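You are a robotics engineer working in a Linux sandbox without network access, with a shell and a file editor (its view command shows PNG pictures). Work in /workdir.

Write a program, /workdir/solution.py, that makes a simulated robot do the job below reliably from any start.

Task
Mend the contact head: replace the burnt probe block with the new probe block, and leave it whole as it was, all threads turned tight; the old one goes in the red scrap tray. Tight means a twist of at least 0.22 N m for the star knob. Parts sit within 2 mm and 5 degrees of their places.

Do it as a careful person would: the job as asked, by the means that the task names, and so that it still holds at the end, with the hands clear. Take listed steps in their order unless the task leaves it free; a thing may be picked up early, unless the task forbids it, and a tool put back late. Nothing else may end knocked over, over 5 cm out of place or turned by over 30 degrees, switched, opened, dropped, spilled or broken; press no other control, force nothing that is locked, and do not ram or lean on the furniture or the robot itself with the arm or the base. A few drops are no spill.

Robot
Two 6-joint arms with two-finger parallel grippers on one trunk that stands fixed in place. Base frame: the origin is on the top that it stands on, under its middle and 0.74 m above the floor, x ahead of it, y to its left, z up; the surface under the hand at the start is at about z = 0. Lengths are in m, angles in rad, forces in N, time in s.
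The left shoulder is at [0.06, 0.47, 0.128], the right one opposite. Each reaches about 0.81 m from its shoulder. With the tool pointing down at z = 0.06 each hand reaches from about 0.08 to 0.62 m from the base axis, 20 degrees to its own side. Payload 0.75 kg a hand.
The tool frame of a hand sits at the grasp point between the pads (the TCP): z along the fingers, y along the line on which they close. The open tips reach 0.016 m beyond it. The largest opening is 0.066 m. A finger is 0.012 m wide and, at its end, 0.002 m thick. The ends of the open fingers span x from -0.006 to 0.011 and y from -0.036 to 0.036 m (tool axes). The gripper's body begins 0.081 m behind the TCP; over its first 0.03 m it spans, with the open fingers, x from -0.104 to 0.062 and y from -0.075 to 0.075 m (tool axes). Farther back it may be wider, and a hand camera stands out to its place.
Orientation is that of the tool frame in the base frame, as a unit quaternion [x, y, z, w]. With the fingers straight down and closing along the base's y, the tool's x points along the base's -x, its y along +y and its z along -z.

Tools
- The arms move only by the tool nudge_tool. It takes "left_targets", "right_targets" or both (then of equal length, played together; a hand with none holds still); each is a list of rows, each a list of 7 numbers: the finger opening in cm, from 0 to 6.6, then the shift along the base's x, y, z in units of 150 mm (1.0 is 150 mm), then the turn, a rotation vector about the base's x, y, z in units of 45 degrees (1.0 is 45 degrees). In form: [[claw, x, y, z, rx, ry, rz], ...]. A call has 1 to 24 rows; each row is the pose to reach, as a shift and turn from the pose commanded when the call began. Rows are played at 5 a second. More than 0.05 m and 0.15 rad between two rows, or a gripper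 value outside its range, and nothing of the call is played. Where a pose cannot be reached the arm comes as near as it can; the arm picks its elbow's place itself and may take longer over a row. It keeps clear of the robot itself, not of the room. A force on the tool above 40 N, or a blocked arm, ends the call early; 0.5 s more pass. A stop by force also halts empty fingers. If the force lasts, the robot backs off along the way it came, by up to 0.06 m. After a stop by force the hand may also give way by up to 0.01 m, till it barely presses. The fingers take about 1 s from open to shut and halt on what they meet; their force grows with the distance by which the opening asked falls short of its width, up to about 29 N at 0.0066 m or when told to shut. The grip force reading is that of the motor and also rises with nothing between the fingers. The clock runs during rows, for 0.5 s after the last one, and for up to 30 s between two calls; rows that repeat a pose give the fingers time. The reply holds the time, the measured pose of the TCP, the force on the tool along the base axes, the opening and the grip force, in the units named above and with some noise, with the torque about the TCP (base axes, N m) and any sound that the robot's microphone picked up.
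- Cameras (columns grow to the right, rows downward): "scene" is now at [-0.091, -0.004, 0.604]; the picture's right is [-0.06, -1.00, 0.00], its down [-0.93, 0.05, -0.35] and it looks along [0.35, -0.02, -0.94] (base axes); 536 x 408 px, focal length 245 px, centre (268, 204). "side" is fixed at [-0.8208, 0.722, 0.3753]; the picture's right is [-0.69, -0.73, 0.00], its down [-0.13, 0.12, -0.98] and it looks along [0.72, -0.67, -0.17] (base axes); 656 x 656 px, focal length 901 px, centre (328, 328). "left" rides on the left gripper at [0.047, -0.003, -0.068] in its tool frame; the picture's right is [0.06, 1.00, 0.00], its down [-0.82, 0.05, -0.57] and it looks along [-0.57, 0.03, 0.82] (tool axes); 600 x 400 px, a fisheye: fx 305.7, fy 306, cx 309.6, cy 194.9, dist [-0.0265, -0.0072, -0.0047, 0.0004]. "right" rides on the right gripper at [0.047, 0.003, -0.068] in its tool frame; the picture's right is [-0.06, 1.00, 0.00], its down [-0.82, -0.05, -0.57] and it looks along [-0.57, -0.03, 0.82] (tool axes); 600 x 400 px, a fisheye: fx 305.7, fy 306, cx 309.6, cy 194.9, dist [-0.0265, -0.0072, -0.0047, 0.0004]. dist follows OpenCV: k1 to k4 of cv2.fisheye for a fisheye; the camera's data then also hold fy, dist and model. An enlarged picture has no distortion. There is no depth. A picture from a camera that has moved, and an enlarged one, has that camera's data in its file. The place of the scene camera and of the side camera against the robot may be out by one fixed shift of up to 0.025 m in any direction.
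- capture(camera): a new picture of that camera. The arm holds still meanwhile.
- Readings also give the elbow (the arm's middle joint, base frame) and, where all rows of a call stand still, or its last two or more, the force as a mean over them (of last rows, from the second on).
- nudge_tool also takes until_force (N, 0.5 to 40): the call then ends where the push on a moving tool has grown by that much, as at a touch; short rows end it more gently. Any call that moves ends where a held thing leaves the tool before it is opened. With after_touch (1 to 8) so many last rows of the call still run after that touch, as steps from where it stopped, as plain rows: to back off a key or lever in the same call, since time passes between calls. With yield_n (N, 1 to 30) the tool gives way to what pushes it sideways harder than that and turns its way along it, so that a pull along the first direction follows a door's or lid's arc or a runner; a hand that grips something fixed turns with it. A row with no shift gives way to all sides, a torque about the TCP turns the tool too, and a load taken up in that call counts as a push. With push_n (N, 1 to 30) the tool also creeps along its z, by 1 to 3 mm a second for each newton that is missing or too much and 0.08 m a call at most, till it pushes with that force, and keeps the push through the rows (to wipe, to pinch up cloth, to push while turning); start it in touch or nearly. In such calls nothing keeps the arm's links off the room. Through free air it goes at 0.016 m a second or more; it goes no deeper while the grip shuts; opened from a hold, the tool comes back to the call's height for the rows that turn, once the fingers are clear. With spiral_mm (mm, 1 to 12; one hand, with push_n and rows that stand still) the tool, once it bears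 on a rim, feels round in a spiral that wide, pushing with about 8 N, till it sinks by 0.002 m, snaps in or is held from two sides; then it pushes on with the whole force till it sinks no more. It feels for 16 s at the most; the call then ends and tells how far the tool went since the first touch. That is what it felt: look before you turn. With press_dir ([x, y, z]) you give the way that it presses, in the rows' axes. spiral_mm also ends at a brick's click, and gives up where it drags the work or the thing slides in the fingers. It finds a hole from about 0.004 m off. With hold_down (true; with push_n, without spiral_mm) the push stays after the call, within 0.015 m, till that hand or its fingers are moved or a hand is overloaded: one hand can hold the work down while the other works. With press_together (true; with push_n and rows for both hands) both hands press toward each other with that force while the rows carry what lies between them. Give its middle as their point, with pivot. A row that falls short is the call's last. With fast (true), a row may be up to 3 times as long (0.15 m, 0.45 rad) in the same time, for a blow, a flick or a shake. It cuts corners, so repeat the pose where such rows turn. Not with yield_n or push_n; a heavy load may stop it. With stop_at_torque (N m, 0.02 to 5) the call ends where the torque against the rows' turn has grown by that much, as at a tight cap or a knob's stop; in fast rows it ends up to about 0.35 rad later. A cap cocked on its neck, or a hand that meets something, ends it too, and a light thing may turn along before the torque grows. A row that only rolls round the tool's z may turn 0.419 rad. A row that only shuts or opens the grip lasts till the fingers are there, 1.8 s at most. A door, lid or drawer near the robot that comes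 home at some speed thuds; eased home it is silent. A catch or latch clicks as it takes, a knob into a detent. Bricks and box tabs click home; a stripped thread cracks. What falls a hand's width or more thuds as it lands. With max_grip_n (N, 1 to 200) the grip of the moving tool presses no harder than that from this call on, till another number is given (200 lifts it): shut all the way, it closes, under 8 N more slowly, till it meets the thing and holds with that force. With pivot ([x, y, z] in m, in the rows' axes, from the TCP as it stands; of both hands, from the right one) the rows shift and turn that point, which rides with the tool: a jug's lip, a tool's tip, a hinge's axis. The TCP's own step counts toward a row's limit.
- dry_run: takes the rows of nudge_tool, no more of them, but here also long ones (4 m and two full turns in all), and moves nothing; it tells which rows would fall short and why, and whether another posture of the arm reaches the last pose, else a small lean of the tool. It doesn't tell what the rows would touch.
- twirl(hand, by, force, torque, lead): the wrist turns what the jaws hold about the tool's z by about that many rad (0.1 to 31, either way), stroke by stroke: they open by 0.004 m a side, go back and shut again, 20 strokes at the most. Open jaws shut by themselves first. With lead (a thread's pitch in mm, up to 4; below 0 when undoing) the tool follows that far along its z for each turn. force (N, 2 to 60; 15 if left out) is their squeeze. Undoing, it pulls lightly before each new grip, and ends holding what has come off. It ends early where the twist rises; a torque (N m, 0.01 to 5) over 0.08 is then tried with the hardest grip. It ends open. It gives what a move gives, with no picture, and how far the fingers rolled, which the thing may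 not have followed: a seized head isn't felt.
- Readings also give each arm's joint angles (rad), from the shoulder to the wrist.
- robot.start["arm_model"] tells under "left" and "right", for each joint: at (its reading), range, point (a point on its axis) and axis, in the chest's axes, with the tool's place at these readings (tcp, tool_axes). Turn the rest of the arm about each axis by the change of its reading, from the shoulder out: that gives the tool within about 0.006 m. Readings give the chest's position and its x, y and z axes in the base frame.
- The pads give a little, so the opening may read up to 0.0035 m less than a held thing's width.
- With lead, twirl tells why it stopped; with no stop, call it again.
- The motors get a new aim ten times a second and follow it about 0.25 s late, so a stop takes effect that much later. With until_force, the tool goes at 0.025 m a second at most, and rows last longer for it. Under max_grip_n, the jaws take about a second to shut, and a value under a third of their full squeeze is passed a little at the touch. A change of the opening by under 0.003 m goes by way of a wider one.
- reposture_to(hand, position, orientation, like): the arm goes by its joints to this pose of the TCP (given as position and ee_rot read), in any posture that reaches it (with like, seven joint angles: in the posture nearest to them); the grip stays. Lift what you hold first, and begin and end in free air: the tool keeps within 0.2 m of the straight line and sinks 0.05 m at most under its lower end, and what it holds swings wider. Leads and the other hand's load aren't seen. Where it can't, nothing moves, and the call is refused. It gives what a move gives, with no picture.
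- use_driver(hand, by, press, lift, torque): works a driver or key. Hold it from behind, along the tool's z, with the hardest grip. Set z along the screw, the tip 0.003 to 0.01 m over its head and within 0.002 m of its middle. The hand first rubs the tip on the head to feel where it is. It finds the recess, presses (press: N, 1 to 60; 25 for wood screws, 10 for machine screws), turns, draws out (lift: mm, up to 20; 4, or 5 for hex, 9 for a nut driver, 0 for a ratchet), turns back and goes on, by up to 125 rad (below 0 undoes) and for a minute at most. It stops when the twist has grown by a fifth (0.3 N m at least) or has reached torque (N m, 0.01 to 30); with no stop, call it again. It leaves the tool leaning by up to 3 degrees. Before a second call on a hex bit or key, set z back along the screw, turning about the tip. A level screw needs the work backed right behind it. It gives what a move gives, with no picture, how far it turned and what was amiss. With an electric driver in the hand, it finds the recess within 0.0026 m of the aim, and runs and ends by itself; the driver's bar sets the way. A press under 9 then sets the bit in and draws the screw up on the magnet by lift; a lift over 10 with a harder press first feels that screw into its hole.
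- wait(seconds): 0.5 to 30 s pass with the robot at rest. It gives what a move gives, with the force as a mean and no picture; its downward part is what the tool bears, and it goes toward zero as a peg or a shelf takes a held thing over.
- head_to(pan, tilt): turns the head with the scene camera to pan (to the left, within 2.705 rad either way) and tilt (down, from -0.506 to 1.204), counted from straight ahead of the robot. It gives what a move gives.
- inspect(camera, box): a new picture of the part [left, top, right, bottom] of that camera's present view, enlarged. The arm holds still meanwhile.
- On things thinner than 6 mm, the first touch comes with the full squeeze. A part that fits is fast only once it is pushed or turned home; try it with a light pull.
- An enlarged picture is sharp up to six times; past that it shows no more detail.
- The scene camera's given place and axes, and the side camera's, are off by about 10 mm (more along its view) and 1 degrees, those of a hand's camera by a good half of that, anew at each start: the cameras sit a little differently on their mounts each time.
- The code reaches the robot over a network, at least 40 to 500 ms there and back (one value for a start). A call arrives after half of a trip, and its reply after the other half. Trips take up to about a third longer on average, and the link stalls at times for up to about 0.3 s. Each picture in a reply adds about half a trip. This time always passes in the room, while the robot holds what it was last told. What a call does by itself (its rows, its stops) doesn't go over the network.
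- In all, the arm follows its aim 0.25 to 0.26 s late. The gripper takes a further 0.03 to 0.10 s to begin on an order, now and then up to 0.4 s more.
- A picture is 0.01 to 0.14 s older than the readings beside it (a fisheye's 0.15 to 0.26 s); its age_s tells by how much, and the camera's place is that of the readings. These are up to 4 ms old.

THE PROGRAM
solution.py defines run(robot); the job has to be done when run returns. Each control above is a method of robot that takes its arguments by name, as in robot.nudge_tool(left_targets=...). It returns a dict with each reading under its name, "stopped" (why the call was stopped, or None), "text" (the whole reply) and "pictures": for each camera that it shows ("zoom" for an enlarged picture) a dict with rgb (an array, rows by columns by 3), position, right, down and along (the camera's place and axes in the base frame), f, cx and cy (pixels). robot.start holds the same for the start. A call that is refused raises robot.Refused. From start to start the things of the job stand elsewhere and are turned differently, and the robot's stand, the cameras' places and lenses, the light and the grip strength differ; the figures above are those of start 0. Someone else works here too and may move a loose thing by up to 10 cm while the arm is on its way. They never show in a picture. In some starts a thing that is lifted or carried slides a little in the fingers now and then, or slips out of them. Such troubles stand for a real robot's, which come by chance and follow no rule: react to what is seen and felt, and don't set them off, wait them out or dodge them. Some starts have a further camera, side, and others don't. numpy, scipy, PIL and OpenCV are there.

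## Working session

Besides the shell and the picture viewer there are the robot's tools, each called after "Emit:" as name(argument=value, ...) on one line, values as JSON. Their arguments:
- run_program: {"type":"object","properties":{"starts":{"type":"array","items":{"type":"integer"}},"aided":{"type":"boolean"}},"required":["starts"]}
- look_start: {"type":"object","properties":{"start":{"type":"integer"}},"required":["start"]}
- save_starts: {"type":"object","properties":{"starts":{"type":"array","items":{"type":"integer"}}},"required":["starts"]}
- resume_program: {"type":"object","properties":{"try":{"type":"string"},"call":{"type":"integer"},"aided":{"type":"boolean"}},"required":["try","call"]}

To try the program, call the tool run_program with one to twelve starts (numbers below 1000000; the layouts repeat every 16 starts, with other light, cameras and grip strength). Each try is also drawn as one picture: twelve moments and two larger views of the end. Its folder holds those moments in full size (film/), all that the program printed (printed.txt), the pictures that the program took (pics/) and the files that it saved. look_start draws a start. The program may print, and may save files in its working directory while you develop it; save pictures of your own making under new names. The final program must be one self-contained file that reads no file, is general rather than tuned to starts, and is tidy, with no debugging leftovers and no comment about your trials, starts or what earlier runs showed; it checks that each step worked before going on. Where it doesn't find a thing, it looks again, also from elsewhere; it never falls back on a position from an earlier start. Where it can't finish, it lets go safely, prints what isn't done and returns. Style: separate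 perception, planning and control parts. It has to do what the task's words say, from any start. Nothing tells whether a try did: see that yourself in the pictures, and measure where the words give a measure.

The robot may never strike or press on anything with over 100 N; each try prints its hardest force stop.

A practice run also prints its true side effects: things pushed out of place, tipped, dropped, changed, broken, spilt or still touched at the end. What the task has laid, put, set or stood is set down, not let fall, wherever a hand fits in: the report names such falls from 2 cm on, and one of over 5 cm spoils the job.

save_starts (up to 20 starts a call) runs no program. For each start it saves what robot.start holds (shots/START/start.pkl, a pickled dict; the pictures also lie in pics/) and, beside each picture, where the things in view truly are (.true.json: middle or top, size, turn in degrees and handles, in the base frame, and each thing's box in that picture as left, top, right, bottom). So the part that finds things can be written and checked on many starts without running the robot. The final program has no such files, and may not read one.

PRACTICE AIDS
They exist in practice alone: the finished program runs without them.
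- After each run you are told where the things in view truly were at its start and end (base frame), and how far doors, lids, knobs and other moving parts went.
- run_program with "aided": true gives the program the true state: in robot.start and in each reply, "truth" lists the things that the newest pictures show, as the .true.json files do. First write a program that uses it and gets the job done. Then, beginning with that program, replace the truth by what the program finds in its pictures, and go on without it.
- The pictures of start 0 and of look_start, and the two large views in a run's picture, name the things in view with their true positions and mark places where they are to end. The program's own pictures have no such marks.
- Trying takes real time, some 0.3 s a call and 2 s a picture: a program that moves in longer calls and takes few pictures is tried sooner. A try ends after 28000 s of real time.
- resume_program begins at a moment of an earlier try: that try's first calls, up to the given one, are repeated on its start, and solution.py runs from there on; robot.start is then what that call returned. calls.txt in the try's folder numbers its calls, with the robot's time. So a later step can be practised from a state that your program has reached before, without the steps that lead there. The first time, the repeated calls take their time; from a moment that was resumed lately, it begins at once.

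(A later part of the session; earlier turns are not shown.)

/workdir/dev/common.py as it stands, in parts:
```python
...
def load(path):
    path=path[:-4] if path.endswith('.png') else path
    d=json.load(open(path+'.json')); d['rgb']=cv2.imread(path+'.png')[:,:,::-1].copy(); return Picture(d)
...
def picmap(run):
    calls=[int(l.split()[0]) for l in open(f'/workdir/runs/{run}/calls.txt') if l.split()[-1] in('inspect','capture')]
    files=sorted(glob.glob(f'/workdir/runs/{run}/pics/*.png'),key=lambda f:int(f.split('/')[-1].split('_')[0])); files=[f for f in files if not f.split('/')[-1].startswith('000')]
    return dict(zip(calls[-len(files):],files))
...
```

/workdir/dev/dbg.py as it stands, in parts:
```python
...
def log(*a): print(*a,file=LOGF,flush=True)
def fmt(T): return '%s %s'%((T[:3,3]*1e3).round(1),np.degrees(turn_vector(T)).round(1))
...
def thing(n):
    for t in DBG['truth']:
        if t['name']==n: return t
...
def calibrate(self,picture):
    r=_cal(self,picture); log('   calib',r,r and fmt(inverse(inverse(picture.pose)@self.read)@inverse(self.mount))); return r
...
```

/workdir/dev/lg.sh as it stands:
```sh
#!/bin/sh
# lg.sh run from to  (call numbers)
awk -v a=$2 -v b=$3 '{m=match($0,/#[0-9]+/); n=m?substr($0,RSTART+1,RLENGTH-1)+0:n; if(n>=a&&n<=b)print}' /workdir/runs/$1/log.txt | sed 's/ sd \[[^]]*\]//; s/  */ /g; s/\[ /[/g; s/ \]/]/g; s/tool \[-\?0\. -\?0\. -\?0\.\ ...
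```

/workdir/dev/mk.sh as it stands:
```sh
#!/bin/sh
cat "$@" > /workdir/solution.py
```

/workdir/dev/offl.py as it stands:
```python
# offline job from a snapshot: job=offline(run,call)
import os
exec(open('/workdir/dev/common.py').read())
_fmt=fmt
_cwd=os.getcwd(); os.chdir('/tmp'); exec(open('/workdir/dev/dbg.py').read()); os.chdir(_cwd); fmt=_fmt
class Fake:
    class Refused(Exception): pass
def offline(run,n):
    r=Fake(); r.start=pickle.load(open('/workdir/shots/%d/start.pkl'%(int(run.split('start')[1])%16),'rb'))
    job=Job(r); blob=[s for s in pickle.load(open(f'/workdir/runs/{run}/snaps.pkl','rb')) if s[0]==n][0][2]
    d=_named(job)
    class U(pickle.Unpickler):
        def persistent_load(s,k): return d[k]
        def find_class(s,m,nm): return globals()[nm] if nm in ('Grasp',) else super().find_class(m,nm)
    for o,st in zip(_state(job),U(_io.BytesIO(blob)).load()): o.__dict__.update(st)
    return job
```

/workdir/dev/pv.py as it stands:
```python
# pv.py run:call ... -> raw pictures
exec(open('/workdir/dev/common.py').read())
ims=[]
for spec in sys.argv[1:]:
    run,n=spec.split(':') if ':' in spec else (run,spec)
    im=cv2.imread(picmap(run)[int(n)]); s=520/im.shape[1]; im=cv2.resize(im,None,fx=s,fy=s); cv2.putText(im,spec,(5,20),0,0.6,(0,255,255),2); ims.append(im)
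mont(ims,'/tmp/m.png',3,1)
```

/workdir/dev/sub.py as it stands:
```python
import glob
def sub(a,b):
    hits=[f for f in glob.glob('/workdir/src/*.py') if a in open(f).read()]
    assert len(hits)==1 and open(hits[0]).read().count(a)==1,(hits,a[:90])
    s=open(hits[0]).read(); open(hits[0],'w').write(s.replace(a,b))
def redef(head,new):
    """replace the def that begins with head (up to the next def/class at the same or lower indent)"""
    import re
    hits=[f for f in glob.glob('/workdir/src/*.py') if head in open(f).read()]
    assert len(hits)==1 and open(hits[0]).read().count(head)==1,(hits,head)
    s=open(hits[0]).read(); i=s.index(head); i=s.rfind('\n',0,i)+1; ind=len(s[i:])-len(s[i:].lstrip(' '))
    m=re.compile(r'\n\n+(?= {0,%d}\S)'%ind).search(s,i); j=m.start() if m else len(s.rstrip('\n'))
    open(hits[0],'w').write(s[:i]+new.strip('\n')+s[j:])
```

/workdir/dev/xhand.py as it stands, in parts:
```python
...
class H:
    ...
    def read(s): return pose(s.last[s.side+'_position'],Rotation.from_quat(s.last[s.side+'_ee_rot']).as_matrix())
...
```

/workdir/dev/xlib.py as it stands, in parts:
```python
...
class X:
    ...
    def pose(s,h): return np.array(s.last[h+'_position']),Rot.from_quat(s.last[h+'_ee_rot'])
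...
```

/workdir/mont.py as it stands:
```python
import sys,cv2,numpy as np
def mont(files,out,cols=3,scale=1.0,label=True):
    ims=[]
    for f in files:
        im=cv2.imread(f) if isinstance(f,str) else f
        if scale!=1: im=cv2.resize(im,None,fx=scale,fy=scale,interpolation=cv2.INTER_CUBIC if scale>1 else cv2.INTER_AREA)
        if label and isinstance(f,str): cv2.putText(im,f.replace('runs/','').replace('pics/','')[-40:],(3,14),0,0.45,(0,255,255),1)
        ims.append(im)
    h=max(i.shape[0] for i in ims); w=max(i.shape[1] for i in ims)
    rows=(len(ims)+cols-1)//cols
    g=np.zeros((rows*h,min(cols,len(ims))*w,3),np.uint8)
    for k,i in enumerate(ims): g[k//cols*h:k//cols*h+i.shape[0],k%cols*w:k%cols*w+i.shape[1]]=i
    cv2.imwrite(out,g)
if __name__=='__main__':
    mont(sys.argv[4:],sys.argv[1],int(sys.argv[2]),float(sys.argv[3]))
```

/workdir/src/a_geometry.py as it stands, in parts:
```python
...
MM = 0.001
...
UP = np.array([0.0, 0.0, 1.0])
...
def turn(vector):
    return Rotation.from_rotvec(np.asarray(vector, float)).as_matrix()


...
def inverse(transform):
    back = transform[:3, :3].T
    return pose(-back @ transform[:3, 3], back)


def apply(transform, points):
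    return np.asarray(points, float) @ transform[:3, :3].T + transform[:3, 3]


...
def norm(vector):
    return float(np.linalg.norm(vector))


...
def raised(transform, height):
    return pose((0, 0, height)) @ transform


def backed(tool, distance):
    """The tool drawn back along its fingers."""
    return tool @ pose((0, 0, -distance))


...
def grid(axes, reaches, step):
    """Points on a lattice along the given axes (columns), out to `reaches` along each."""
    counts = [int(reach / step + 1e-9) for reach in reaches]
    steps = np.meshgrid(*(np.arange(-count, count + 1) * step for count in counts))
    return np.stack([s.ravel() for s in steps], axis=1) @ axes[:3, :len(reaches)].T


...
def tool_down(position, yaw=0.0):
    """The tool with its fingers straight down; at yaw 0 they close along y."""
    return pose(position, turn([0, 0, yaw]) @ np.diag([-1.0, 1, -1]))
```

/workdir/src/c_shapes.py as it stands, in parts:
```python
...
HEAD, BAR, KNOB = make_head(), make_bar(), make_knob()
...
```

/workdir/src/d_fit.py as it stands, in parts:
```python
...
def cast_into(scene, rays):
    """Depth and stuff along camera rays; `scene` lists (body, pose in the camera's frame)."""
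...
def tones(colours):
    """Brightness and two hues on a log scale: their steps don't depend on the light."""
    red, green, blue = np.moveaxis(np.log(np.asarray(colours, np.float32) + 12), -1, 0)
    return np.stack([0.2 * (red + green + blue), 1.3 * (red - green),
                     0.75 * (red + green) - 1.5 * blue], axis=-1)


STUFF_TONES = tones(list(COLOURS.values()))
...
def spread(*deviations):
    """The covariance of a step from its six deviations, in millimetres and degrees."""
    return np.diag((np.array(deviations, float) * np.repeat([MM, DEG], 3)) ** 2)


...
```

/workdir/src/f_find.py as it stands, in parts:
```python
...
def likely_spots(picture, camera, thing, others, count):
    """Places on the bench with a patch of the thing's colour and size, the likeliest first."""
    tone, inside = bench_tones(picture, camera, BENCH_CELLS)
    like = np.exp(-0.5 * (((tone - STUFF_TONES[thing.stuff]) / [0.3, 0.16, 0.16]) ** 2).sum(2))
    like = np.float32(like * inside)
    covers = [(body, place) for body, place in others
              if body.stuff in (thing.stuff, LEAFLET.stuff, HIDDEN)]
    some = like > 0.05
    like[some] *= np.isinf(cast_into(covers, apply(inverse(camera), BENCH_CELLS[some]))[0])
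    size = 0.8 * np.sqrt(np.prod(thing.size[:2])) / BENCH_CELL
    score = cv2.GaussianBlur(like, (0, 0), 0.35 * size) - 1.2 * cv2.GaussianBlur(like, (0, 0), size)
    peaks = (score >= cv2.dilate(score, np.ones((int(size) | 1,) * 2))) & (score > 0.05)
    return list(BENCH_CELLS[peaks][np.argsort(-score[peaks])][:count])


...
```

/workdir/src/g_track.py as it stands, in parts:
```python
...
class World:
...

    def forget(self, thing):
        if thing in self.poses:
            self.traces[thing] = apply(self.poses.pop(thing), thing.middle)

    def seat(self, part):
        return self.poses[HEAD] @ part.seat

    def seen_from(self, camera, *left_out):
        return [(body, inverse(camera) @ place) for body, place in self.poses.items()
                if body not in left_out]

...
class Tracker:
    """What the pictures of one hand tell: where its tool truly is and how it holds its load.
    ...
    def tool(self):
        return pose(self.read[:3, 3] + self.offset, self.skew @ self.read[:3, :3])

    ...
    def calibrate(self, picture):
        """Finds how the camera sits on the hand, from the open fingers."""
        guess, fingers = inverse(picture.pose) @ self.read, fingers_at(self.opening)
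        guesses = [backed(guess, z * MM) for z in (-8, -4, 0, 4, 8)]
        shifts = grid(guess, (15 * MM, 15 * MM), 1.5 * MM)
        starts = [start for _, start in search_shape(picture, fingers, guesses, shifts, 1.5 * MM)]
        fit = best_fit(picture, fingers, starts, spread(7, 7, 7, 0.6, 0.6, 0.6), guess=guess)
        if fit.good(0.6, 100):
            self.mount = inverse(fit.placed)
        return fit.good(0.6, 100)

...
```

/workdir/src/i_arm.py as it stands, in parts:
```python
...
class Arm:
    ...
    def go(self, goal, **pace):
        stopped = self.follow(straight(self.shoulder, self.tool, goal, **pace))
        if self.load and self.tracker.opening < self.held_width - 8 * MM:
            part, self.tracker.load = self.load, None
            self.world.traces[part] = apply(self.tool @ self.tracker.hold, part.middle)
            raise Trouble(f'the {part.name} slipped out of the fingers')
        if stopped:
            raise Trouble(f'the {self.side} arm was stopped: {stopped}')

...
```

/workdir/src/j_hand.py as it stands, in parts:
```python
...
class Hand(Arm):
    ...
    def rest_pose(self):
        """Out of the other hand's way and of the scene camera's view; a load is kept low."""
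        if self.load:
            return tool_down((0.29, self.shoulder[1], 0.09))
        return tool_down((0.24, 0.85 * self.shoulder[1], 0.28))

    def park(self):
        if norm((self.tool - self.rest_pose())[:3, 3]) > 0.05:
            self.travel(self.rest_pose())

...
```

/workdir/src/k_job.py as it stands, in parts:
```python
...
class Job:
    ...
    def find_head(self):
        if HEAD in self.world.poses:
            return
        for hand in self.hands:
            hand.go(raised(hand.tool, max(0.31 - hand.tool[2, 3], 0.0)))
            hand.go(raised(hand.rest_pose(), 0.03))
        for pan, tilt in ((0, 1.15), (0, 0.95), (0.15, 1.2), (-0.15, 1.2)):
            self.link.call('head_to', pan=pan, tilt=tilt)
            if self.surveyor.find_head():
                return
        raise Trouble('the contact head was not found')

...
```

Emit:
run_program(starts=[44], aided=true)

```text
start 44: the program ran to its end; ended at 12 s after 6 calls; force stops 0; side effects: none; picture: runs/025_start44/film.png
truly, at the start (base frame, m): new probe block middle [0.092, -0.225, 0.017], turned -25.0 degrees; clamp bar middle [0.18, -0.077, 0.054], turned -90.0 degrees; star knob middle [0.18, -0.074, 0.073], turned -90.0 degrees; burnt probe block middle [0.18, -0.022, 0.051], turned -90.0 degrees; scrap tray top [0.175, 0.2, 0.004], turned -90.0 degrees; leaflet middle [0.487, -0.09, 0.133], turned -84.0 degrees; red scrap tray middle [0.175, 0.2, 0.018], turned -90.0 degrees
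truly, at the end (base frame, m): new probe block middle [0.092, -0.225, 0.017], turned -25.0 degrees; clamp bar middle [0.18, -0.077, 0.054], turned -90.0 degrees; star knob middle [0.18, -0.074, 0.073], turned -90.0 degrees; burnt probe block middle [0.18, -0.022, 0.051], turned -90.0 degrees; scrap tray top [0.175, 0.2, 0.004], turned -90.0 degrees; red scrap tray middle [0.175, 0.2, 0.018], turned -90.0 degrees; leaflet middle [0.487, -0.09, 0.133], turned -84.0 degrees
start [347.2  63.1 237.9] [ 1.1  0.7 -0.5] [] None
a pose was out of its reach
to [347.2  63.1 310. ] [ 1.1  0.7 -0.5] [346.3  64.4 270. ] [ 0.9  0.6 -0.3] ['left hand out of reach, approached as far as the arm can: row 2 (row 2: joint 5 at its end (1 is at the shoulder); short by 0.018 m and 0.0 rad)'] None
None
to [240.  399.5 310. ] [0. 0. 0.] [241.  398.6 316.7] [-0.8 -0.5  0.2] [] None
None
to [240.  399.5 280. ] [0. 0. 0.] [239.2 401.3 280.7] [0.  0.6 0.1] [] None
start [ 286.2 -208.1  282.1] [-0.8  0.7  0.3] [] None
None
to [ 286.2 -208.1  310. ] [-0.8  0.7  0.3] [ 285.4 -208.3  309.3] [-0.8  0.9  0.3] [] None
None
to [ 240.  -399.5  310. ] [0. 0. 0.] [ 242.  -398.4  315.1] [ 0.6 -0.5  0. ] [] None
None
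to [ 240.  -399.5  280. ] [0. 0. 0.] [ 239.3 -400.7  279.9] [0.2 0.1 0. ] [] None
```

```bash
cd /workdir; python3 - <<'EOF'
exec(open('/workdir/dev/sub.py').read())
sub('''            hand.go(raised(hand.tool, max(0.31 - hand.tool[2, 3], 0.0)))
            hand.go(raised(hand.rest_pose(), 0.03))
''','''            hand.clear_the_view()
''')
sub('''    def park(self):
''','''    def clear_the_view(self):
        """Goes up and in, and then aside, high enough to pass over things not yet seen."""
        inward = 0.2 * (self.shoulder - self.tool[:3, 3])
        self.go(pose((*inward[:2], max(0.31 - self.tool[2, 3], 0.0))) @ self.tool)
        self.go(raised(self.rest_pose(), 0.03))

    def park(self):
''')
EOF
dev/mk.sh src/*.py dev/dbg.py dev/drop.py
```

```text
(no output)
```

Emit:
run_program(starts=[32,33,34,35,36,37], aided=true)

```text
start 32: the program ran to its end; ended at 1047 s after 822 calls; force stops 0; side effects: none; picture: runs/026_start32/film.png
truly, at the start (base frame, m): new probe block middle [0.031, -0.282, 0.017], turned -54.0 degrees; clamp bar middle [0.18, -0.077, 0.054], turned -90.0 degrees; star knob middle [0.18, -0.074, 0.073], turned -90.0 degrees; burnt probe block middle [0.18, -0.022, 0.051], turned -90.0 degrees; scrap tray top [0.175, 0.2, 0.004], turned -90.0 degrees; leaflet middle [0.424, -0.088, 0.133], turned -80.0 degrees; red scrap tray middle [0.175, 0.2, 0.018], turned -90.0 degrees
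truly, at the end (base frame, m): new probe block middle [0.18, -0.022, 0.051], turned -90.0 degrees; clamp bar middle [0.18, -0.077, 0.054], turned -90.0 degrees; star knob middle [0.18, -0.074, 0.072], turned 91.0 degrees; burnt probe block middle [0.176, 0.171, 0.021], turned -84.0 degrees; scrap tray top [0.175, 0.199, 0.004], turned -90.0 degrees; red scrap tray middle [0.175, 0.199, 0.018], turned -90.0 degrees; leaflet middle [0.424, -0.088, 0.133], turned -80.0 degrees
the star knob slipped out of the fingers
the clamp bar slipped out of the fingers
the left hand did not see the head
the burnt probe block slipped out of the fingers
the new probe block slipped out of the fingers
the star knob is tight at about 0.53 N m
the contact head is mended

start 33: the program ran to its end; ended at 1294 s after 996 calls; force stops 0; side effects: none; picture: runs/026_start33/film.png
truly, at the start (base frame, m): new probe block middle [0.116, -0.343, 0.017], turned 132.0 degrees; clamp bar middle [0.13, -0.077, 0.054], turned -90.0 degrees; star knob middle [0.13, -0.074, 0.073], turned -90.0 degrees; burnt probe block middle [0.13, -0.022, 0.051], turned -90.0 degrees; scrap tray top [0.125, 0.2, 0.004], turned -90.0 degrees
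truly, at the end (base frame, m): new probe block middle [0.116, -0.343, 0.017], turned 132.0 degrees; clamp bar middle [0.129, -0.077, 0.06], turned -109.0 degrees; star knob middle [0.129, -0.21, 0.013], turned -90.0 degrees; burnt probe block middle [0.13, -0.022, 0.051], turned -90.0 degrees; scrap tray top [0.125, 0.2, 0.004], turned -90.0 degrees; red scrap tray middle [0.125, 0.2, 0.018], turned -90.0 degrees; leaflet middle [0.406, 0.054, 0.133], turned -95.0 degrees
the clamp bar slipped out of the fingers
the clamp bar was not found
the clamp bar was not found
the clamp bar was not found
the clamp bar was not found
the clamp bar was not found
the clamp bar was not found
the clamp bar was not found
not done: take off the clamp bar; put the burnt probe block in the tray; seat the new probe block; put on the clamp bar; screw on the star knob; check the head

start 34: the program ran to its end; ended at 1130 s after 872 calls; force stops 0; side effects: none; picture: runs/026_start34/film.png
truly, at the start (base frame, m): new probe block middle [0.269, -0.108, 0.017], turned 34.0 degrees; clamp bar middle [0.18, -0.077, 0.054], turned -90.0 degrees; star knob middle [0.18, -0.074, 0.073], turned -90.0 degrees; burnt probe block middle [0.18, -0.022, 0.051], turned -90.0 degrees; scrap tray top [0.175, 0.2, 0.004], turned -90.0 degrees; leaflet middle [0.449, 0.044, 0.133], turned -85.0 degrees; red scrap tray middle [0.175, 0.2, 0.018], turned -90.0 degrees
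truly, at the end (base frame, m): new probe block middle [0.18, -0.022, 0.051], turned -90.0 degrees; clamp bar middle [0.18, -0.077, 0.054], turned -90.0 degrees; star knob middle [0.18, -0.074, 0.072], turned 175.0 degrees; burnt probe block middle [0.193, 0.162, 0.021], turned -100.0 degrees; scrap tray top [0.175, 0.2, 0.004], turned -90.0 degrees; red scrap tray middle [0.175, 0.2, 0.018], turned -90.0 degrees
the clamp bar slipped out of the fingers
the burnt probe block slipped out of the fingers
the new probe block slipped out of the fingers
the clamp bar slipped out of the fingers
the star knob is tight at about 0.40 N m
the contact head is mended

start 35: the program ran to its end; ended at 900 s after 801 calls; force stops 0; side effects: none; picture: runs/026_start35/film.png
truly, at the start (base frame, m): new probe block middle [0.068, -0.131, 0.017], turned -171.0 degrees; clamp bar middle [0.13, -0.027, 0.054], turned -90.0 degrees; star knob middle [0.13, -0.024, 0.073], turned -90.0 degrees; burnt probe block middle [0.13, 0.028, 0.051], turned -90.0 degrees; scrap tray top [0.125, 0.25, 0.004], turned -90.0 degrees; leaflet middle [0.346, -0.005, 0.133], turned -86.0 degrees; red scrap tray middle [0.125, 0.25, 0.018], turned -90.0 degrees
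truly, at the end (base frame, m): new probe block middle [0.13, 0.028, 0.051], turned -90.0 degrees; clamp bar middle [0.13, -0.027, 0.054], turned -90.0 degrees; star knob middle [0.13, -0.024, 0.072], turned -5.0 degrees; burnt probe block middle [0.099, 0.275, 0.021], turned -94.0 degrees; scrap tray top [0.125, 0.254, 0.004], turned -91.0 degrees; red scrap tray middle [0.125, 0.254, 0.018], turned -91.0 degrees; leaflet middle [0.346, -0.005, 0.133], turned -86.0 degrees
the burnt probe block slipped out of the fingers
the new probe block slipped out of the fingers
the new probe block slipped out of the fingers
the star knob slipped out of the fingers
the star knob is tight at about 0.41 N m
the contact head is mended

start 36: the program ran to its end; ended at 972 s after 914 calls; force stops 0; side effects: none; picture: runs/026_start36/film.png
truly, at the start (base frame, m): new probe block middle [0.154, -0.125, 0.017], turned 175.0 degrees; clamp bar middle [0.18, -0.027, 0.054], turned -90.0 degrees; star knob middle [0.18, -0.024, 0.073], turned -90.0 degrees; burnt probe block middle [0.18, 0.028, 0.051], turned -90.0 degrees; scrap tray top [0.175, 0.25, 0.004], turned -90.0 degrees; leaflet middle [0.501, -0.021, 0.133], turned -96.0 degrees; red scrap tray middle [0.175, 0.25, 0.018], turned -90.0 degrees
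truly, at the end (base frame, m): new probe block middle [0.18, 0.028, 0.051], turned -90.0 degrees; clamp bar middle [0.18, -0.027, 0.054], turned -90.0 degrees; star knob middle [0.18, -0.024, 0.072], turned 48.0 degrees; burnt probe block middle [0.176, 0.253, 0.021], turned -70.0 degrees; scrap tray top [0.175, 0.25, 0.004], turned -90.0 degrees; red scrap tray middle [0.175, 0.25, 0.018], turned -90.0 degrees
the star knob slipped out of the fingers
the clamp bar slipped out of the fingers
the burnt probe block slipped out of the fingers
the clamp bar slipped out of the fingers
the star knob is not where it was
the star knob slipped out of the fingers
no way was found to grip the star knob
the star knob is tight at about 0.50 N m
the contact head is mended

start 37: the program ran to its end; ended at 1161 s after 847 calls; force stops 0; side effects: none; picture: runs/026_start37/film.png
truly, at the start (base frame, m): new probe block middle [0.163, -0.257, 0.017], turned -5.0 degrees; clamp bar middle [0.18, -0.077, 0.054], turned -90.0 degrees; star knob middle [0.18, -0.074, 0.073], turned -90.0 degrees; burnt probe block middle [0.18, -0.022, 0.051], turned -90.0 degrees; scrap tray top [0.175, 0.2, 0.004], turned -90.0 degrees; leaflet middle [0.47, -0.019, 0.133], turned -94.0 degrees; red scrap tray middle [0.175, 0.2, 0.018], turned -90.0 degrees
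truly, at the end (base frame, m): new probe block middle [0.18, -0.022, 0.051], turned -90.0 degrees; clamp bar middle [0.18, -0.077, 0.054], turned -90.0 degrees; star knob middle [0.18, -0.074, 0.072], turned 111.0 degrees; burnt probe block middle [0.176, 0.199, 0.021], turned -94.0 degrees; scrap tray top [0.175, 0.2, 0.004], turned -90.0 degrees; red scrap tray middle [0.175, 0.2, 0.018], turned -90.0 degrees
the star knob slipped out of the fingers
the clamp bar slipped out of the fingers
the burnt probe block slipped out of the fingers
the new probe block slipped out of the fingers
the clamp bar slipped out of the fingers
the star knob is not where it was
the star knob is tight at about 0.54 N m
the contact head is mended
```

```bash
cd /workdir; grep -n -E "DROP|TROUBLE" runs/026_start33/log.txt | head -3; grep -A400 "DROP" runs/026_start33/log.txt | grep -E "recognise|match|TROUBLE|DROP|cannot" | head -24 | cut -c1-170; echo; grep -B14 -A8 "did not see" runs/026_start32/log.txt | cut -c1-170
```

```text
117:#236 DROP clamp bar at [ 14.8 -16.3  98.6] [0.6 0.1 0.3]
118:#237 TROUBLE the clamp bar slipped out of the fingers
152:#347 TROUBLE the clamp bar was not found
#236 DROP clamp bar at [ 14.8 -16.3  98.6] [0.6 0.1 0.3]
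#237 TROUBLE the clamp bar slipped out of the fingers
   #248 match 0.00 True
   #248 recognise clamp bar 1.00 47 mid [168. -86.   6.] y-179 t0 true [129. -77.  60.] y-18 t9
   #252 match 0.00 False
   #252 recognise clamp bar 0.00 0 mid [ 234. -185.    6.] y135 t0 true [129. -77.  60.] y-18 t9
#347 TROUBLE the clamp bar was not found
   #355 match 0.00 True
   #355 recognise clamp bar 1.00 48 mid [169. -76.   6.] y0 t1 true [129. -77.  60.] y-18 t9
   #359 match 0.00 False
   #359 recognise clamp bar 0.00 0 mid [ 235. -186.    6.] y135 t0 true [129. -77.  60.] y-18 t9
#455 TROUBLE the clamp bar was not found
   #464 match 0.00 True
   #464 recognise clamp bar 1.00 49 mid [168. -89.   6.] y0 t2 true [129. -77.  60.] y-18 t9
   #468 match 0.00 False
   #468 recognise clamp bar 0.00 0 mid [ 236. -185.    6.] y135 t0 true [129. -77.  60.] y-18 t9
#559 TROUBLE the clamp bar was not found
   #569 match 0.00 True
   #569 recognise clamp bar 1.00 46 mid [169. -74.   6.] y0 t1 true [129. -77.  60.] y-18 t9
   #573 match 0.00 False
   #573 recognise clamp bar 0.00 0 mid [ 237. -184.    6.] y135 t0 true [129. -77.  60.] y-18 t9
#670 TROUBLE the clamp bar was not found
   #680 match 0.00 True
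   #680 recognise clamp bar 1.00 46 mid [168. -86.   6.] y0 t0 true [129. -77.  60.] y-18 t9

#234 travel [  7.4 -53.3 140.4] [ -2.4  -1.1 -45.3] F[-0.8 -2.5 -1.7] w65.3 g0 true [277. -58.  13.] y-58 t90
   #235 sight head True 1.00 233 tool [ 3.2 -1.  -0. ] [-0.  -0.4 -0.3] 
   #235 match 0.68 True
   #235 recognise clamp bar 0.98 113 mid [272. -57.  13.] y-59 t89 true [277. -58.  13.] y-58 t90
#235 SNAP step 3
#235 >> scrap_burnt_block t=350 real=426
#238 travel [  56.  -325.9  281.2] [ 0.4  0.1 -1.2] F[-0.6  0.7 -1.8] w65.3 g0 true [277. -58.  13.] y-58 t90
#238 >> get_bearings t=358 real=431
#242 travel [ 16.8  73.3 170.6] [  0.4   0.3 -91.7] F[-1.9  3.8 -1.6] w66.0 g0 true [277. -58.  13.] y-58 t90
   calib False False
#246 travel [ 18.  124.2 169.6] [ -0.1   0.1 -91.6] F[ 0.4 -2.9  1.1] w66.0 g0 true [277. -58.  13.] y-58 t90
   calib False False
#249 travel [ 90.3 153.8 170. ] [ -0.4  -0.3 -91.2] F[ 0.  -0.4 -0.4] w66.0 g0 true [277. -58.  13.] y-58 t90
   calib False False
#250 TROUBLE the left hand did not see the head
#250 SNAP step 3
#250 >> scrap_burnt_block t=369 real=447
#250 >> get_bearings t=369 real=447
#253 travel [ 17.7  76.3 173.6] [ -0.3  -0.4 -91.7] F[-0.2  4.5 -1.5] w66.0 g0 true [277. -58.  13.] y-58 t90
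   calib False False
#256 travel [ 17.  119.6 166.7] [  0.4   0.4 -91.1] F[ 0.9 -4.1  0.5] w66.0 g0 true [277. -58.  13.] y-58 t90
   calib True [ 10.4  -4.  -15.4] [0.3 0.5 0.3]
   #258 sight head True 0.98 449 tool [-4.6  6.2  1. ] [1.2 2.4 3.9] 
```

```bash
cd /workdir; grep -B8 -A10 "no way was" runs/026_start36/log.txt | cut -c1-190; grep -B3 -A8 "not where" runs/026_start36/log.txt | cut -c1-190
```

```text
   #648 cannot reach [ 283.  -129.9   26.6] [ -9.4  -9.4 -89.3] right hand would fall short: row 3, 4 (row 3: joint 5 at its end (1 is at the shoulder); s
   #649 cannot reach [ 288.8 -127.8   25. ] [-0.  12.   0.4] right hand would fall short: row 4, 5, 6 (row 4: joint 5 at its end (1 is at the shoulder)
   #650 cannot reach [ 285.  -127.8   26.6] [  0.  -12.    0.4] right hand would fall short: row 4, 5 (row 4: joint 5 at its end (1 is at the shoulder); s
   #651 cannot reach [ 278.  -130.7   25. ] [  15.7    4.2 -148.9] right hand would fall short: row 3, 4, 5 (row 3: joint 5 at its end (1 is at the shoulder)
   #652 cannot reach [ 281.2 -128.8   26.6] [ -15.7   -4.2 -148.9] right hand would fall short: row 3, 4 (row 3: joint 5 at its end (1 is at the shoulder); s
   #653 cannot reach [ 280.1 -122.8   25. ] [-12.6   7.2 119.8] right hand would fall short: row 4, 5, 6 (row 4: joint 5 at its end (1 is at the shoulder)
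   #654 cannot reach [ 282.  -126.1   26.6] [ 12.6  -7.2 119.8] right hand would fall short: row 4, 5 (row 4: joint 5 at its end (1 is at the shoulder); s
   #655 cannot reach [ 285.9 -132.8   25. ] [  6.2  10.9 -59.4] right hand would fall short: row 3, 4, 5 (row 3: joint 5 at its end (1 is at the shoulder)
#655 TROUBLE no way was found to grip the star knob
#657 SNAP step 6
#657 >> put_on star knob t=675 real=860
#657 >> know star knob t=675 real=860
#660 travel [  65.8 -373.8  285.6] [ 0.1 -0.7 -0.7] F[2.  1.2 1.4] w56.5 g0 true [ 293. -132.   13.] y119 t0
   #662 match 0.97 True
   #662 recognise star knob 0.88 93 mid [ 288. -135.   12.] y60 t0 true [ 293. -132.   13.] y119 t0
#662 >> search_for star knob t=680 real=870
#667 travel [  85.1 -136.6  139.5] [-0.  -0.1 45.1] F[-1.1 -1.8  0. ] w65.4 g0 true [ 293. -132.   13.] y119 t0
   #668 match 1.00 True
   #668 recognise star knob 0.64 62 mid [ 284. -123.   18.] y0 t2 true [ 293. -132.   13.] y119 t0
   #536 sight knob False 0.00 0 tool [0. 0. 0.] [0. 0. 0.] at [100.1 -11.1  16.5] [-92.7 -50.8 -91.2] true [339. -30.  16.] y-6 t90
   #536 match 1.00 True
   #536 recognise star knob 0.94 78 mid [336. -31.  13.] y-7 t88 true [339. -30.  16.] y-6 t90
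#536 TROUBLE the star knob is not where it was
#538 SNAP step 6
#538 >> put_on star knob t=584 real=725
#538 >> pick star knob t=584 real=725
#542 travel [136.5  -5.7  79.6] [ -2.4 -36.6  -7.4] F[-1.4 -3.  -0.2] w57.2 g0 true [339. -30.  16.] y-6 t90
   #543 sight knob True 0.94 110 tool [0.4 2.1 6.8] [ 0.4 -0.6  0.1] at [173.2  -9.7  16. ] [ -5.5 -88.9  -6.3] true [339. -30.  16.] y-6 t90
   #547 sight knob True 0.81 92 tool [0.2 0.2 0.5] [ 0.  -0.1  0.1] at [172.5 -10.4  16. ] [ -6.5 -88.9  -6.5] true [339. -30.  16.] y-6 t90
#552 advance=0 [153.9  -7.1  26.3] [ -2.6 -36.4  -8. ] F[-1.1 -0.2  1. ] w57.2 g0 true [339. -30.  16.] y-6 t90
   #553 sight knob True 0.79 96 tool [-0.   0.  -0.3] [-0.1  0.  -0. ] at [172.7 -10.3  16.4] [ -5.9 -90.3  -6.5] true [339. -30.  16.] y-6 t90
```

```bash
cd /workdir; dev/lg.sh 026_start33 236 275 | head -40; python3 dev/pv.py 026_start33:247 248 252 026_start32:243 247 257
```

```text
#236 DROP clamp bar at [14.8 -16.3 98.6] [0.6 0.1 0.3]
#237 TROUBLE the clamp bar slipped out of the fingers
#238 SNAP step 2
#238 >> take_off clamp bar t=369 real=383
#238 >> know clamp bar t=369 real=383
#241 travel [111.5 -326.8 284.2] [-0. -0.6 -0.9] F[0.7 0. 0.4] w19.9 g0 true [129. -77. 60.] y-18 t9
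#242 >> search_for clamp bar t=374 real=389
#247 travel [44.5 -91.7 210.7] [0.5 -0.2 90.2] F[-0.6 -2.9 -0.5] w66.2 g0 true [129. -77. 60.] y-18 t9
 #248 match 0.00 True
 #248 recognise clamp bar 1.00 47 mid [168. -86. 6.] y-179 t0 true [129. -77. 60.] y-18 t9
#251 travel [17.2 -25.3 141.] [-2.6 -1.7 -44.3] F[0.4 -3.4 -0.6] w66.2 g0 true [129. -77. 60.] y-18 t9
 #252 sight head True 1.00 255 tool [-0.1 0.1 -0.2] [0.4 0.1 -0.2] 
 #252 match 0.00 False
 #252 recognise clamp bar 0.00 0 mid [234. -185. 6.] y135 t0 true [129. -77. 60.] y-18 t9
#255 travel [15.1 -217. 142.2] [2.1 -1.5 44.6] F[0.8 1.9 1.3] w66.2 g0 true [129. -77. 60.] y-18 t9
#260 travel [-96.4 -91.9 140.] [-0. 0.1 90.] F[0.5 -1.9 -0.9] w66.2 g0 true [129. -77. 60.] y-18 t9
#265 travel [155. -80.5 140.] [-0.2 0. 44.8] F[-1.6 -1.4 -0.9] w66.2 g0 true [129. -77. 60.] y-18 t9
#270 travel [44.4 47. 140.1] [-0. 0.1 90.1] F[-0.8 -2.9 -0.3] w66.2 g0 true [129. -77. 60.] y-18 t9
 #271 sight head True 1.00 266 tool [-0.6 -0.6 0.2] [-0.6 -0.4 0.2] 
#275 travel [-96.6 -233.9 138.6] [0.1 -0.5 89.8] F[0. 1.2 0.1] w66.2 g0 true [129. -77. 60.] y-18 t9Traceback (most recent call last):
  File "/workdir/dev/pv.py", line 6, in <module>
    im=cv2.imread(picmap(run)[int(n)]); s=520/im.shape[1]; im=cv2.resize(im,None,fx=s,fy=s); cv2.putText(im,spec,(5,20),0,0.6,(0,255,255),2); ims.append(im)
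                  ~~~~~~~~~~~^^^^^^^^
KeyError: 247
```

```bash
cd /workdir; python3 dev/pv.py 026_start33:242 248 252 026_start32:243 247 257
```

```text
(no output)
```

View /tmp/m.png

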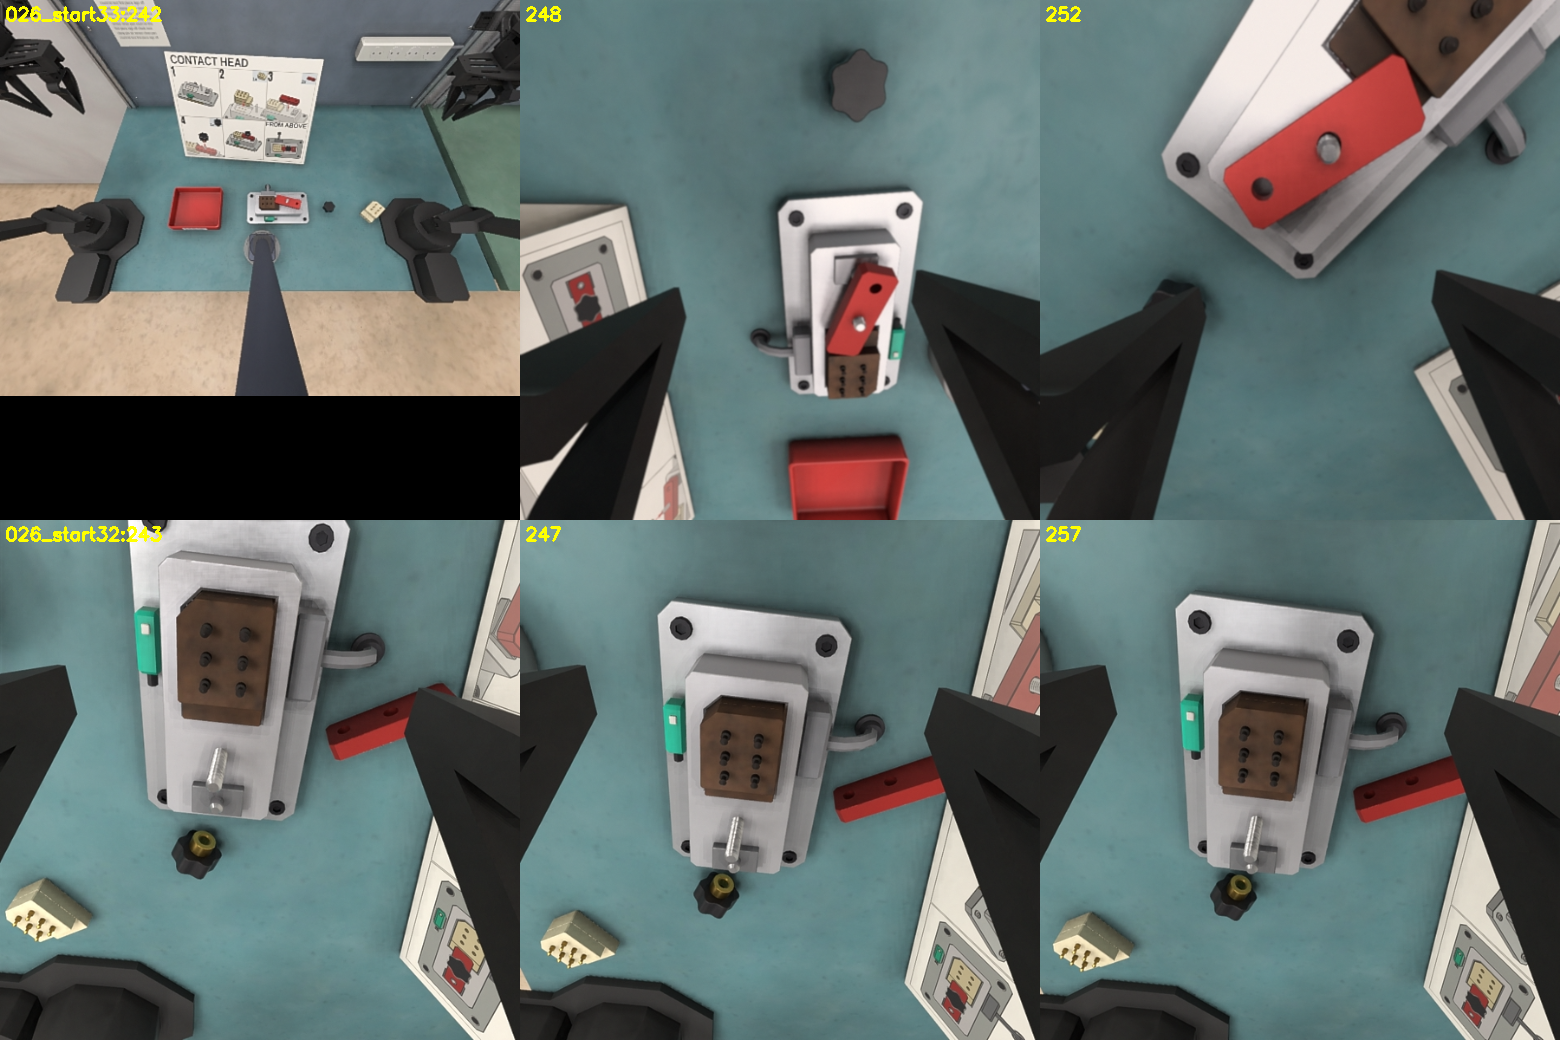

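```bash
cd /workdir; python3 - <<'EOF'
import glob,re,numpy as np
np.set_printoptions(precision=1,suppress=True,linewidth=150)
R=[];fails=0
for f in glob.glob('runs/0[12][6789]_*/log.txt')+glob.glob('runs/026*/log.txt'):
    for l in open(f):
        if 'calib True' in l: R.append([float(x) for x in re.findall(r'-?\d+\.\d*',l)])
        if 'calib False' in l: fails+=1; print(f)
R=np.unique(np.array(R),axis=0); a=np.array([-0.57,0,0.82]); d=np.array([-0.82,0,-0.57])
X=np.c_[R[:,:3]@a,R[:,:3]@d,R[:,1],R[:,3:]]
print(len(R),fails,'mean',X.mean(0),'sd',X.std(0),'min',X.min(0),'max',X.max(0))
exec(open('/workdir/dev/common.py').read())
m=picmap('026_start33')
for n,px in ((242,(298,210)),(248,(int(345*620/520),int(300*620/520))),(252,(int(330*620/520),int(110*620/520)))):
    p=load(m[n]); print(p.rgb.shape,p.rgb[px[1],px[0]],tones(p.rgb[px[1],px[0]]),STUFF_TONES[BAR.stuff])
EOF
```

```text
runs/026_start32/log.txt
runs/026_start32/log.txt
runs/026_start32/log.txt
runs/026_start32/log.txt
runs/026_start32/log.txt
runs/026_start32/log.txt
runs/026_start32/log.txt
runs/026_start32/log.txt
78 8 mean [-0.8  0.9  1.2 -0.   0.1 -0.1] sd [6.5 3.4 3.3 0.3 0.3 0.4] min [-18.6  -6.4  -6.6  -0.9  -0.5  -0.9] max [13.4  9.1  8.3  0.6  0.6  0.7]
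(408, 536, 3) [196  71  68] [2.8277 1.1943 0.7442] [2.5902 1.4773 0.9111]
(600, 600, 3) [187  65  61] [2.7855 1.2343 0.7921] [2.5902 1.4773 0.9111]
(600, 600, 3) [186  65  61] [2.7845 1.2278 0.7884] [2.5902 1.4773 0.9111]
```

```bash
cd /workdir; python3 - <<'EOF'
exec(open('/workdir/dev/sub.py').read())
sub('''        guesses = [backed(guess, z * MM) for z in (-8, -4, 0, 4, 8)]
        shifts = grid(guess, (15 * MM, 15 * MM), 1.5 * MM)
''','''        guesses = [raised(guess, depth * MM) for depth in range(-28, 29, 4)]
        shifts = grid(np.eye(3), (15 * MM, 15 * MM), 1.5 * MM)
''')
sub('spread(7, 7, 7, 0.6, 0.6, 0.6)','spread(9, 9, 9, 0.6, 0.6, 0.6)')
sub('''    like = np.exp(-0.5 * (((tone - STUFF_TONES[thing.stuff]) / [0.3, 0.16, 0.16]) ** 2).sum(2))
    like = np.float32(like * inside)
''','''    wanted = STUFF_TONES[thing.stuff]
    leeway = max(0.16, 0.25 * norm(wanted[1:]))
    like = np.exp(-0.5 * (((tone - wanted) / [0.35, leeway, leeway]) ** 2).sum(2))
    like = np.float32(like * inside)
''')
sub('''    def forget(self, thing):
        if thing in self.poses:
            self.traces[thing] = apply(self.poses.pop(thing), thing.middle)
''','''    def forget(self, thing):
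        if thing in self.poses:
            self.traces[thing] = apply(self.poses.pop(thing), thing.middle)

    def let_fall(self, part, place):
        """Notes as its trace the spot that lies straight under a part."""
        middle = apply(place, part.middle)
        depth = cast_into(self.seen_from(tool_down(middle)), UP[None])[0][0]
        self.traces[part] = middle - UP * (min(depth, middle[2]) - 10 * MM)
''')
sub('''            self.world.traces[part] = apply(self.tool @ self.tracker.hold, part.middle)
''','''            self.world.let_fall(part, self.tool @ self.tracker.hold)
''')
EOF
cat > /tmp/t.py <<'EOF'
exec(open('/workdir/dev/offl.py').read())
import re
for run in ['026_start%d'%k for k in range(32,38)]:
    m=picmap(run); last=None
    for l in open(f'/workdir/runs/{run}/log.txt'):
        k=re.search(r'#(\d+)',l)
        if k: last=int(k.group(1))
        if 'calib' in l:
            n=min(x for x in m if x>last); pic=load(m[n]); t=Tracker(None); t.opening=0.066
            left='left' in open(m[n][:-4]+'.json').read() or pic.pose[1,3]>0
            s=1 if left else -1
            M=pose([0.047,-0.003*s,-0.068],Rotation.from_matrix(np.array([[0.06*s,1,0],[-0.82,0.05*s,-0.57],[-0.57,0.03*s,0.82]]).T).as_matrix())
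            # nominal mount of the zoomed view is unknown here: take the reading from the log's tool instead
            print(run,n,l.strip(),json.load(open(m[n][:-4]+'.json')).keys() if run.endswith('32') and n<50 else '')
EOF
python3 /tmp/t.py; head -5 runs/026_start32/calls.txt; cat runs/026_start32/pics/$(ls runs/026_start32/pics | grep json | sed -n 12p) | head -c 600
```

```text
026_start32 20 calib True [-1.4 -6.6 -2.4] [-0.2  0.2 -0.2] dict_keys(['position', 'right', 'down', 'along', 'f', 'cx', 'cy', 'age_s'])
026_start32 243 calib False False 
026_start32 247 calib False False 
026_start32 250 calib False False 
026_start32 254 calib False False 
026_start32 257 calib True [ 10.4  -4.  -15.4] [0.3 0.5 0.3] 
026_start33 17 calib True [-8.3  5.4 10.6] [ 0.1 -0.  -0.9] 
026_start34 21 calib True [ 3.8  5.2 -2. ] [-0.3  0.2 -0.4] 
026_start34 235 calib True [ 0.9  3.3 -2.1] [-0.   0.2  0.4] 
026_start35 16 calib True [-0.4 -2.7 -3.5] [-0.1  0.  -0.2] 
026_start35 271 calib True [ 1.5 -0.  -6. ] [ 0.2 -0.   0.5] 
026_start36 16 calib True [ 5.6 -4.8  1.7] [ 0.6 -0.4 -0.7] 
026_start36 255 calib True [ 2.5  2.8 -3.7] [-0.1 -0.2  0.5] 
026_start37 18 calib True [-3.4  5.1  2.3] [-0.1 -0.1 -0. ] 
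026_start37 284 calib True [1.3 0.5 7.8] [0.2 0.4 0.1] 
1 1.5 s nudge_tool
2 3.2 s nudge_tool
3 4.5 s nudge_tool
4 6.3 s nudge_tool
5 7.6 s head_to
{"position": [-0.0839, 0.0001, 0.6085], "right": [0.0014, -1.0, 0.0], "down": [-0.9122, -0.0013, -0.4097], "along": [0.4097, 0.0006, -0.9122], "f": 1448.7, "cx": -1146.2, "cy": -433.1, "age_s": 0.037}
```

```bash
cd /workdir; cat > /tmp/t.py <<'EOF'
exec(open('/workdir/dev/offl.py').read())
import re
for run in ['026_start%d'%k for k in range(32,38)]:
    m=picmap(run); last=None
    for l in open(f'/workdir/runs/{run}/log.txt'):
        k=re.search(r'#(\d+)',l)
        if k: last=int(k.group(1))
        if 'calib' in l:
            n=min(x for x in m if x>last); pic=load(m[n]); t=Tracker(None); t.opening=0.066
            s=1 if n>100 else -1
            M=pose([0.047,-0.003*s,-0.068],Rotation.from_matrix(np.array([[0.06*s,1,0],[-0.82,0.05*s,-0.57],[-0.57,0.03*s,0.82]]).T).as_matrix())@pose(rotation=turn([-0.016,0,0]))
            t.read=pic.pose@inverse(M); t0=time.time(); _bf=best_fit
            def best_fit(*a,**k):
                global F; F=_bf(*a,**k); return F
            t.calibrate(pic); best_fit=_bf
            print(run,n,l.strip(),'-> %.2f %d'%(F.share,F.count),fmt(M@F.placed),'%.1fs'%(time.time()-t0))
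EOF
python3 /tmp/t.py
```

```text
026_start32 20 calib True [-1.4 -6.6 -2.4] [-0.2  0.2 -0.2] -> 0.95 164 [-1.1 -6.5 -1.3] [-0.17 -0.17 -0.24] 0.3s
026_start32 243 calib False False -> 0.85 121 [  9.8  -4.1 -15.2] [0.12 0.28 0.27] 0.3s
026_start32 247 calib False False -> 0.84 119 [  9.7  -4.1 -15.3] [0.05 0.33 0.32] 0.3s
026_start32 250 calib False False -> 0.78 110 [  9.8  -4.1 -15.3] [0.04 0.32 0.28] 0.3s
026_start32 254 calib False False -> 0.87 123 [  9.8  -4.1 -15.2] [0.13 0.27 0.26] 0.3s
026_start32 257 calib True [ 10.4  -4.  -15.4] [0.3 0.5 0.3] -> 0.84 119 [  9.8  -4.1 -15.3] [0.07 0.34 0.33] 0.3s
026_start33 17 calib True [-8.3  5.4 10.6] [ 0.1 -0.  -0.9] -> 0.91 169 [-9.6  5.2 10.7] [ 0.12 -0.44 -0.92] 0.3s
026_start34 21 calib True [ 3.8  5.2 -2. ] [-0.3  0.2 -0.4] -> 0.99 168 [ 3.6  5.1 -1. ] [-0.33 -0.21 -0.36] 0.3s
026_start34 235 calib True [ 0.9  3.3 -2.1] [-0.   0.2  0.4] -> 1.00 170 [ 0.4  2.7 -2.4] [ 0.07 -0.31  0.35] 0.3s
026_start35 16 calib True [-0.4 -2.7 -3.5] [-0.1  0.  -0.2] -> 0.92 160 [-1.7 -3.  -2.7] [-0.19 -0.25 -0.29] 0.3s
026_start35 271 calib True [ 1.5 -0.  -6. ] [ 0.2 -0.   0.5] -> 0.91 152 [ 0.  -1.  -5.8] [ 0.21 -0.45  0.42] 0.3s
026_start36 16 calib True [ 5.6 -4.8  1.7] [ 0.6 -0.4 -0.7] -> 0.99 171 [ 4.6 -3.5  2.4] [ 0.48 -0.78 -0.58] 0.3s
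026_start36 255 calib True [ 2.5  2.8 -3.7] [-0.1 -0.2  0.5] -> 0.99 167 [ 1.4  3.2 -2.9] [-0.07 -0.61  0.56] 0.3s
026_start37 18 calib True [-3.4  5.1  2.3] [-0.1 -0.1 -0. ] -> 0.97 174 [-4.   4.5  2.7] [-0.1  -0.51 -0.07] 0.3s
026_start37 284 calib True [1.3 0.5 7.8] [0.2 0.4 0.1] -> 1.00 184 [ 0.4 -0.8  8.6] [ 0.29 -0.08  0.03] 0.3s
```

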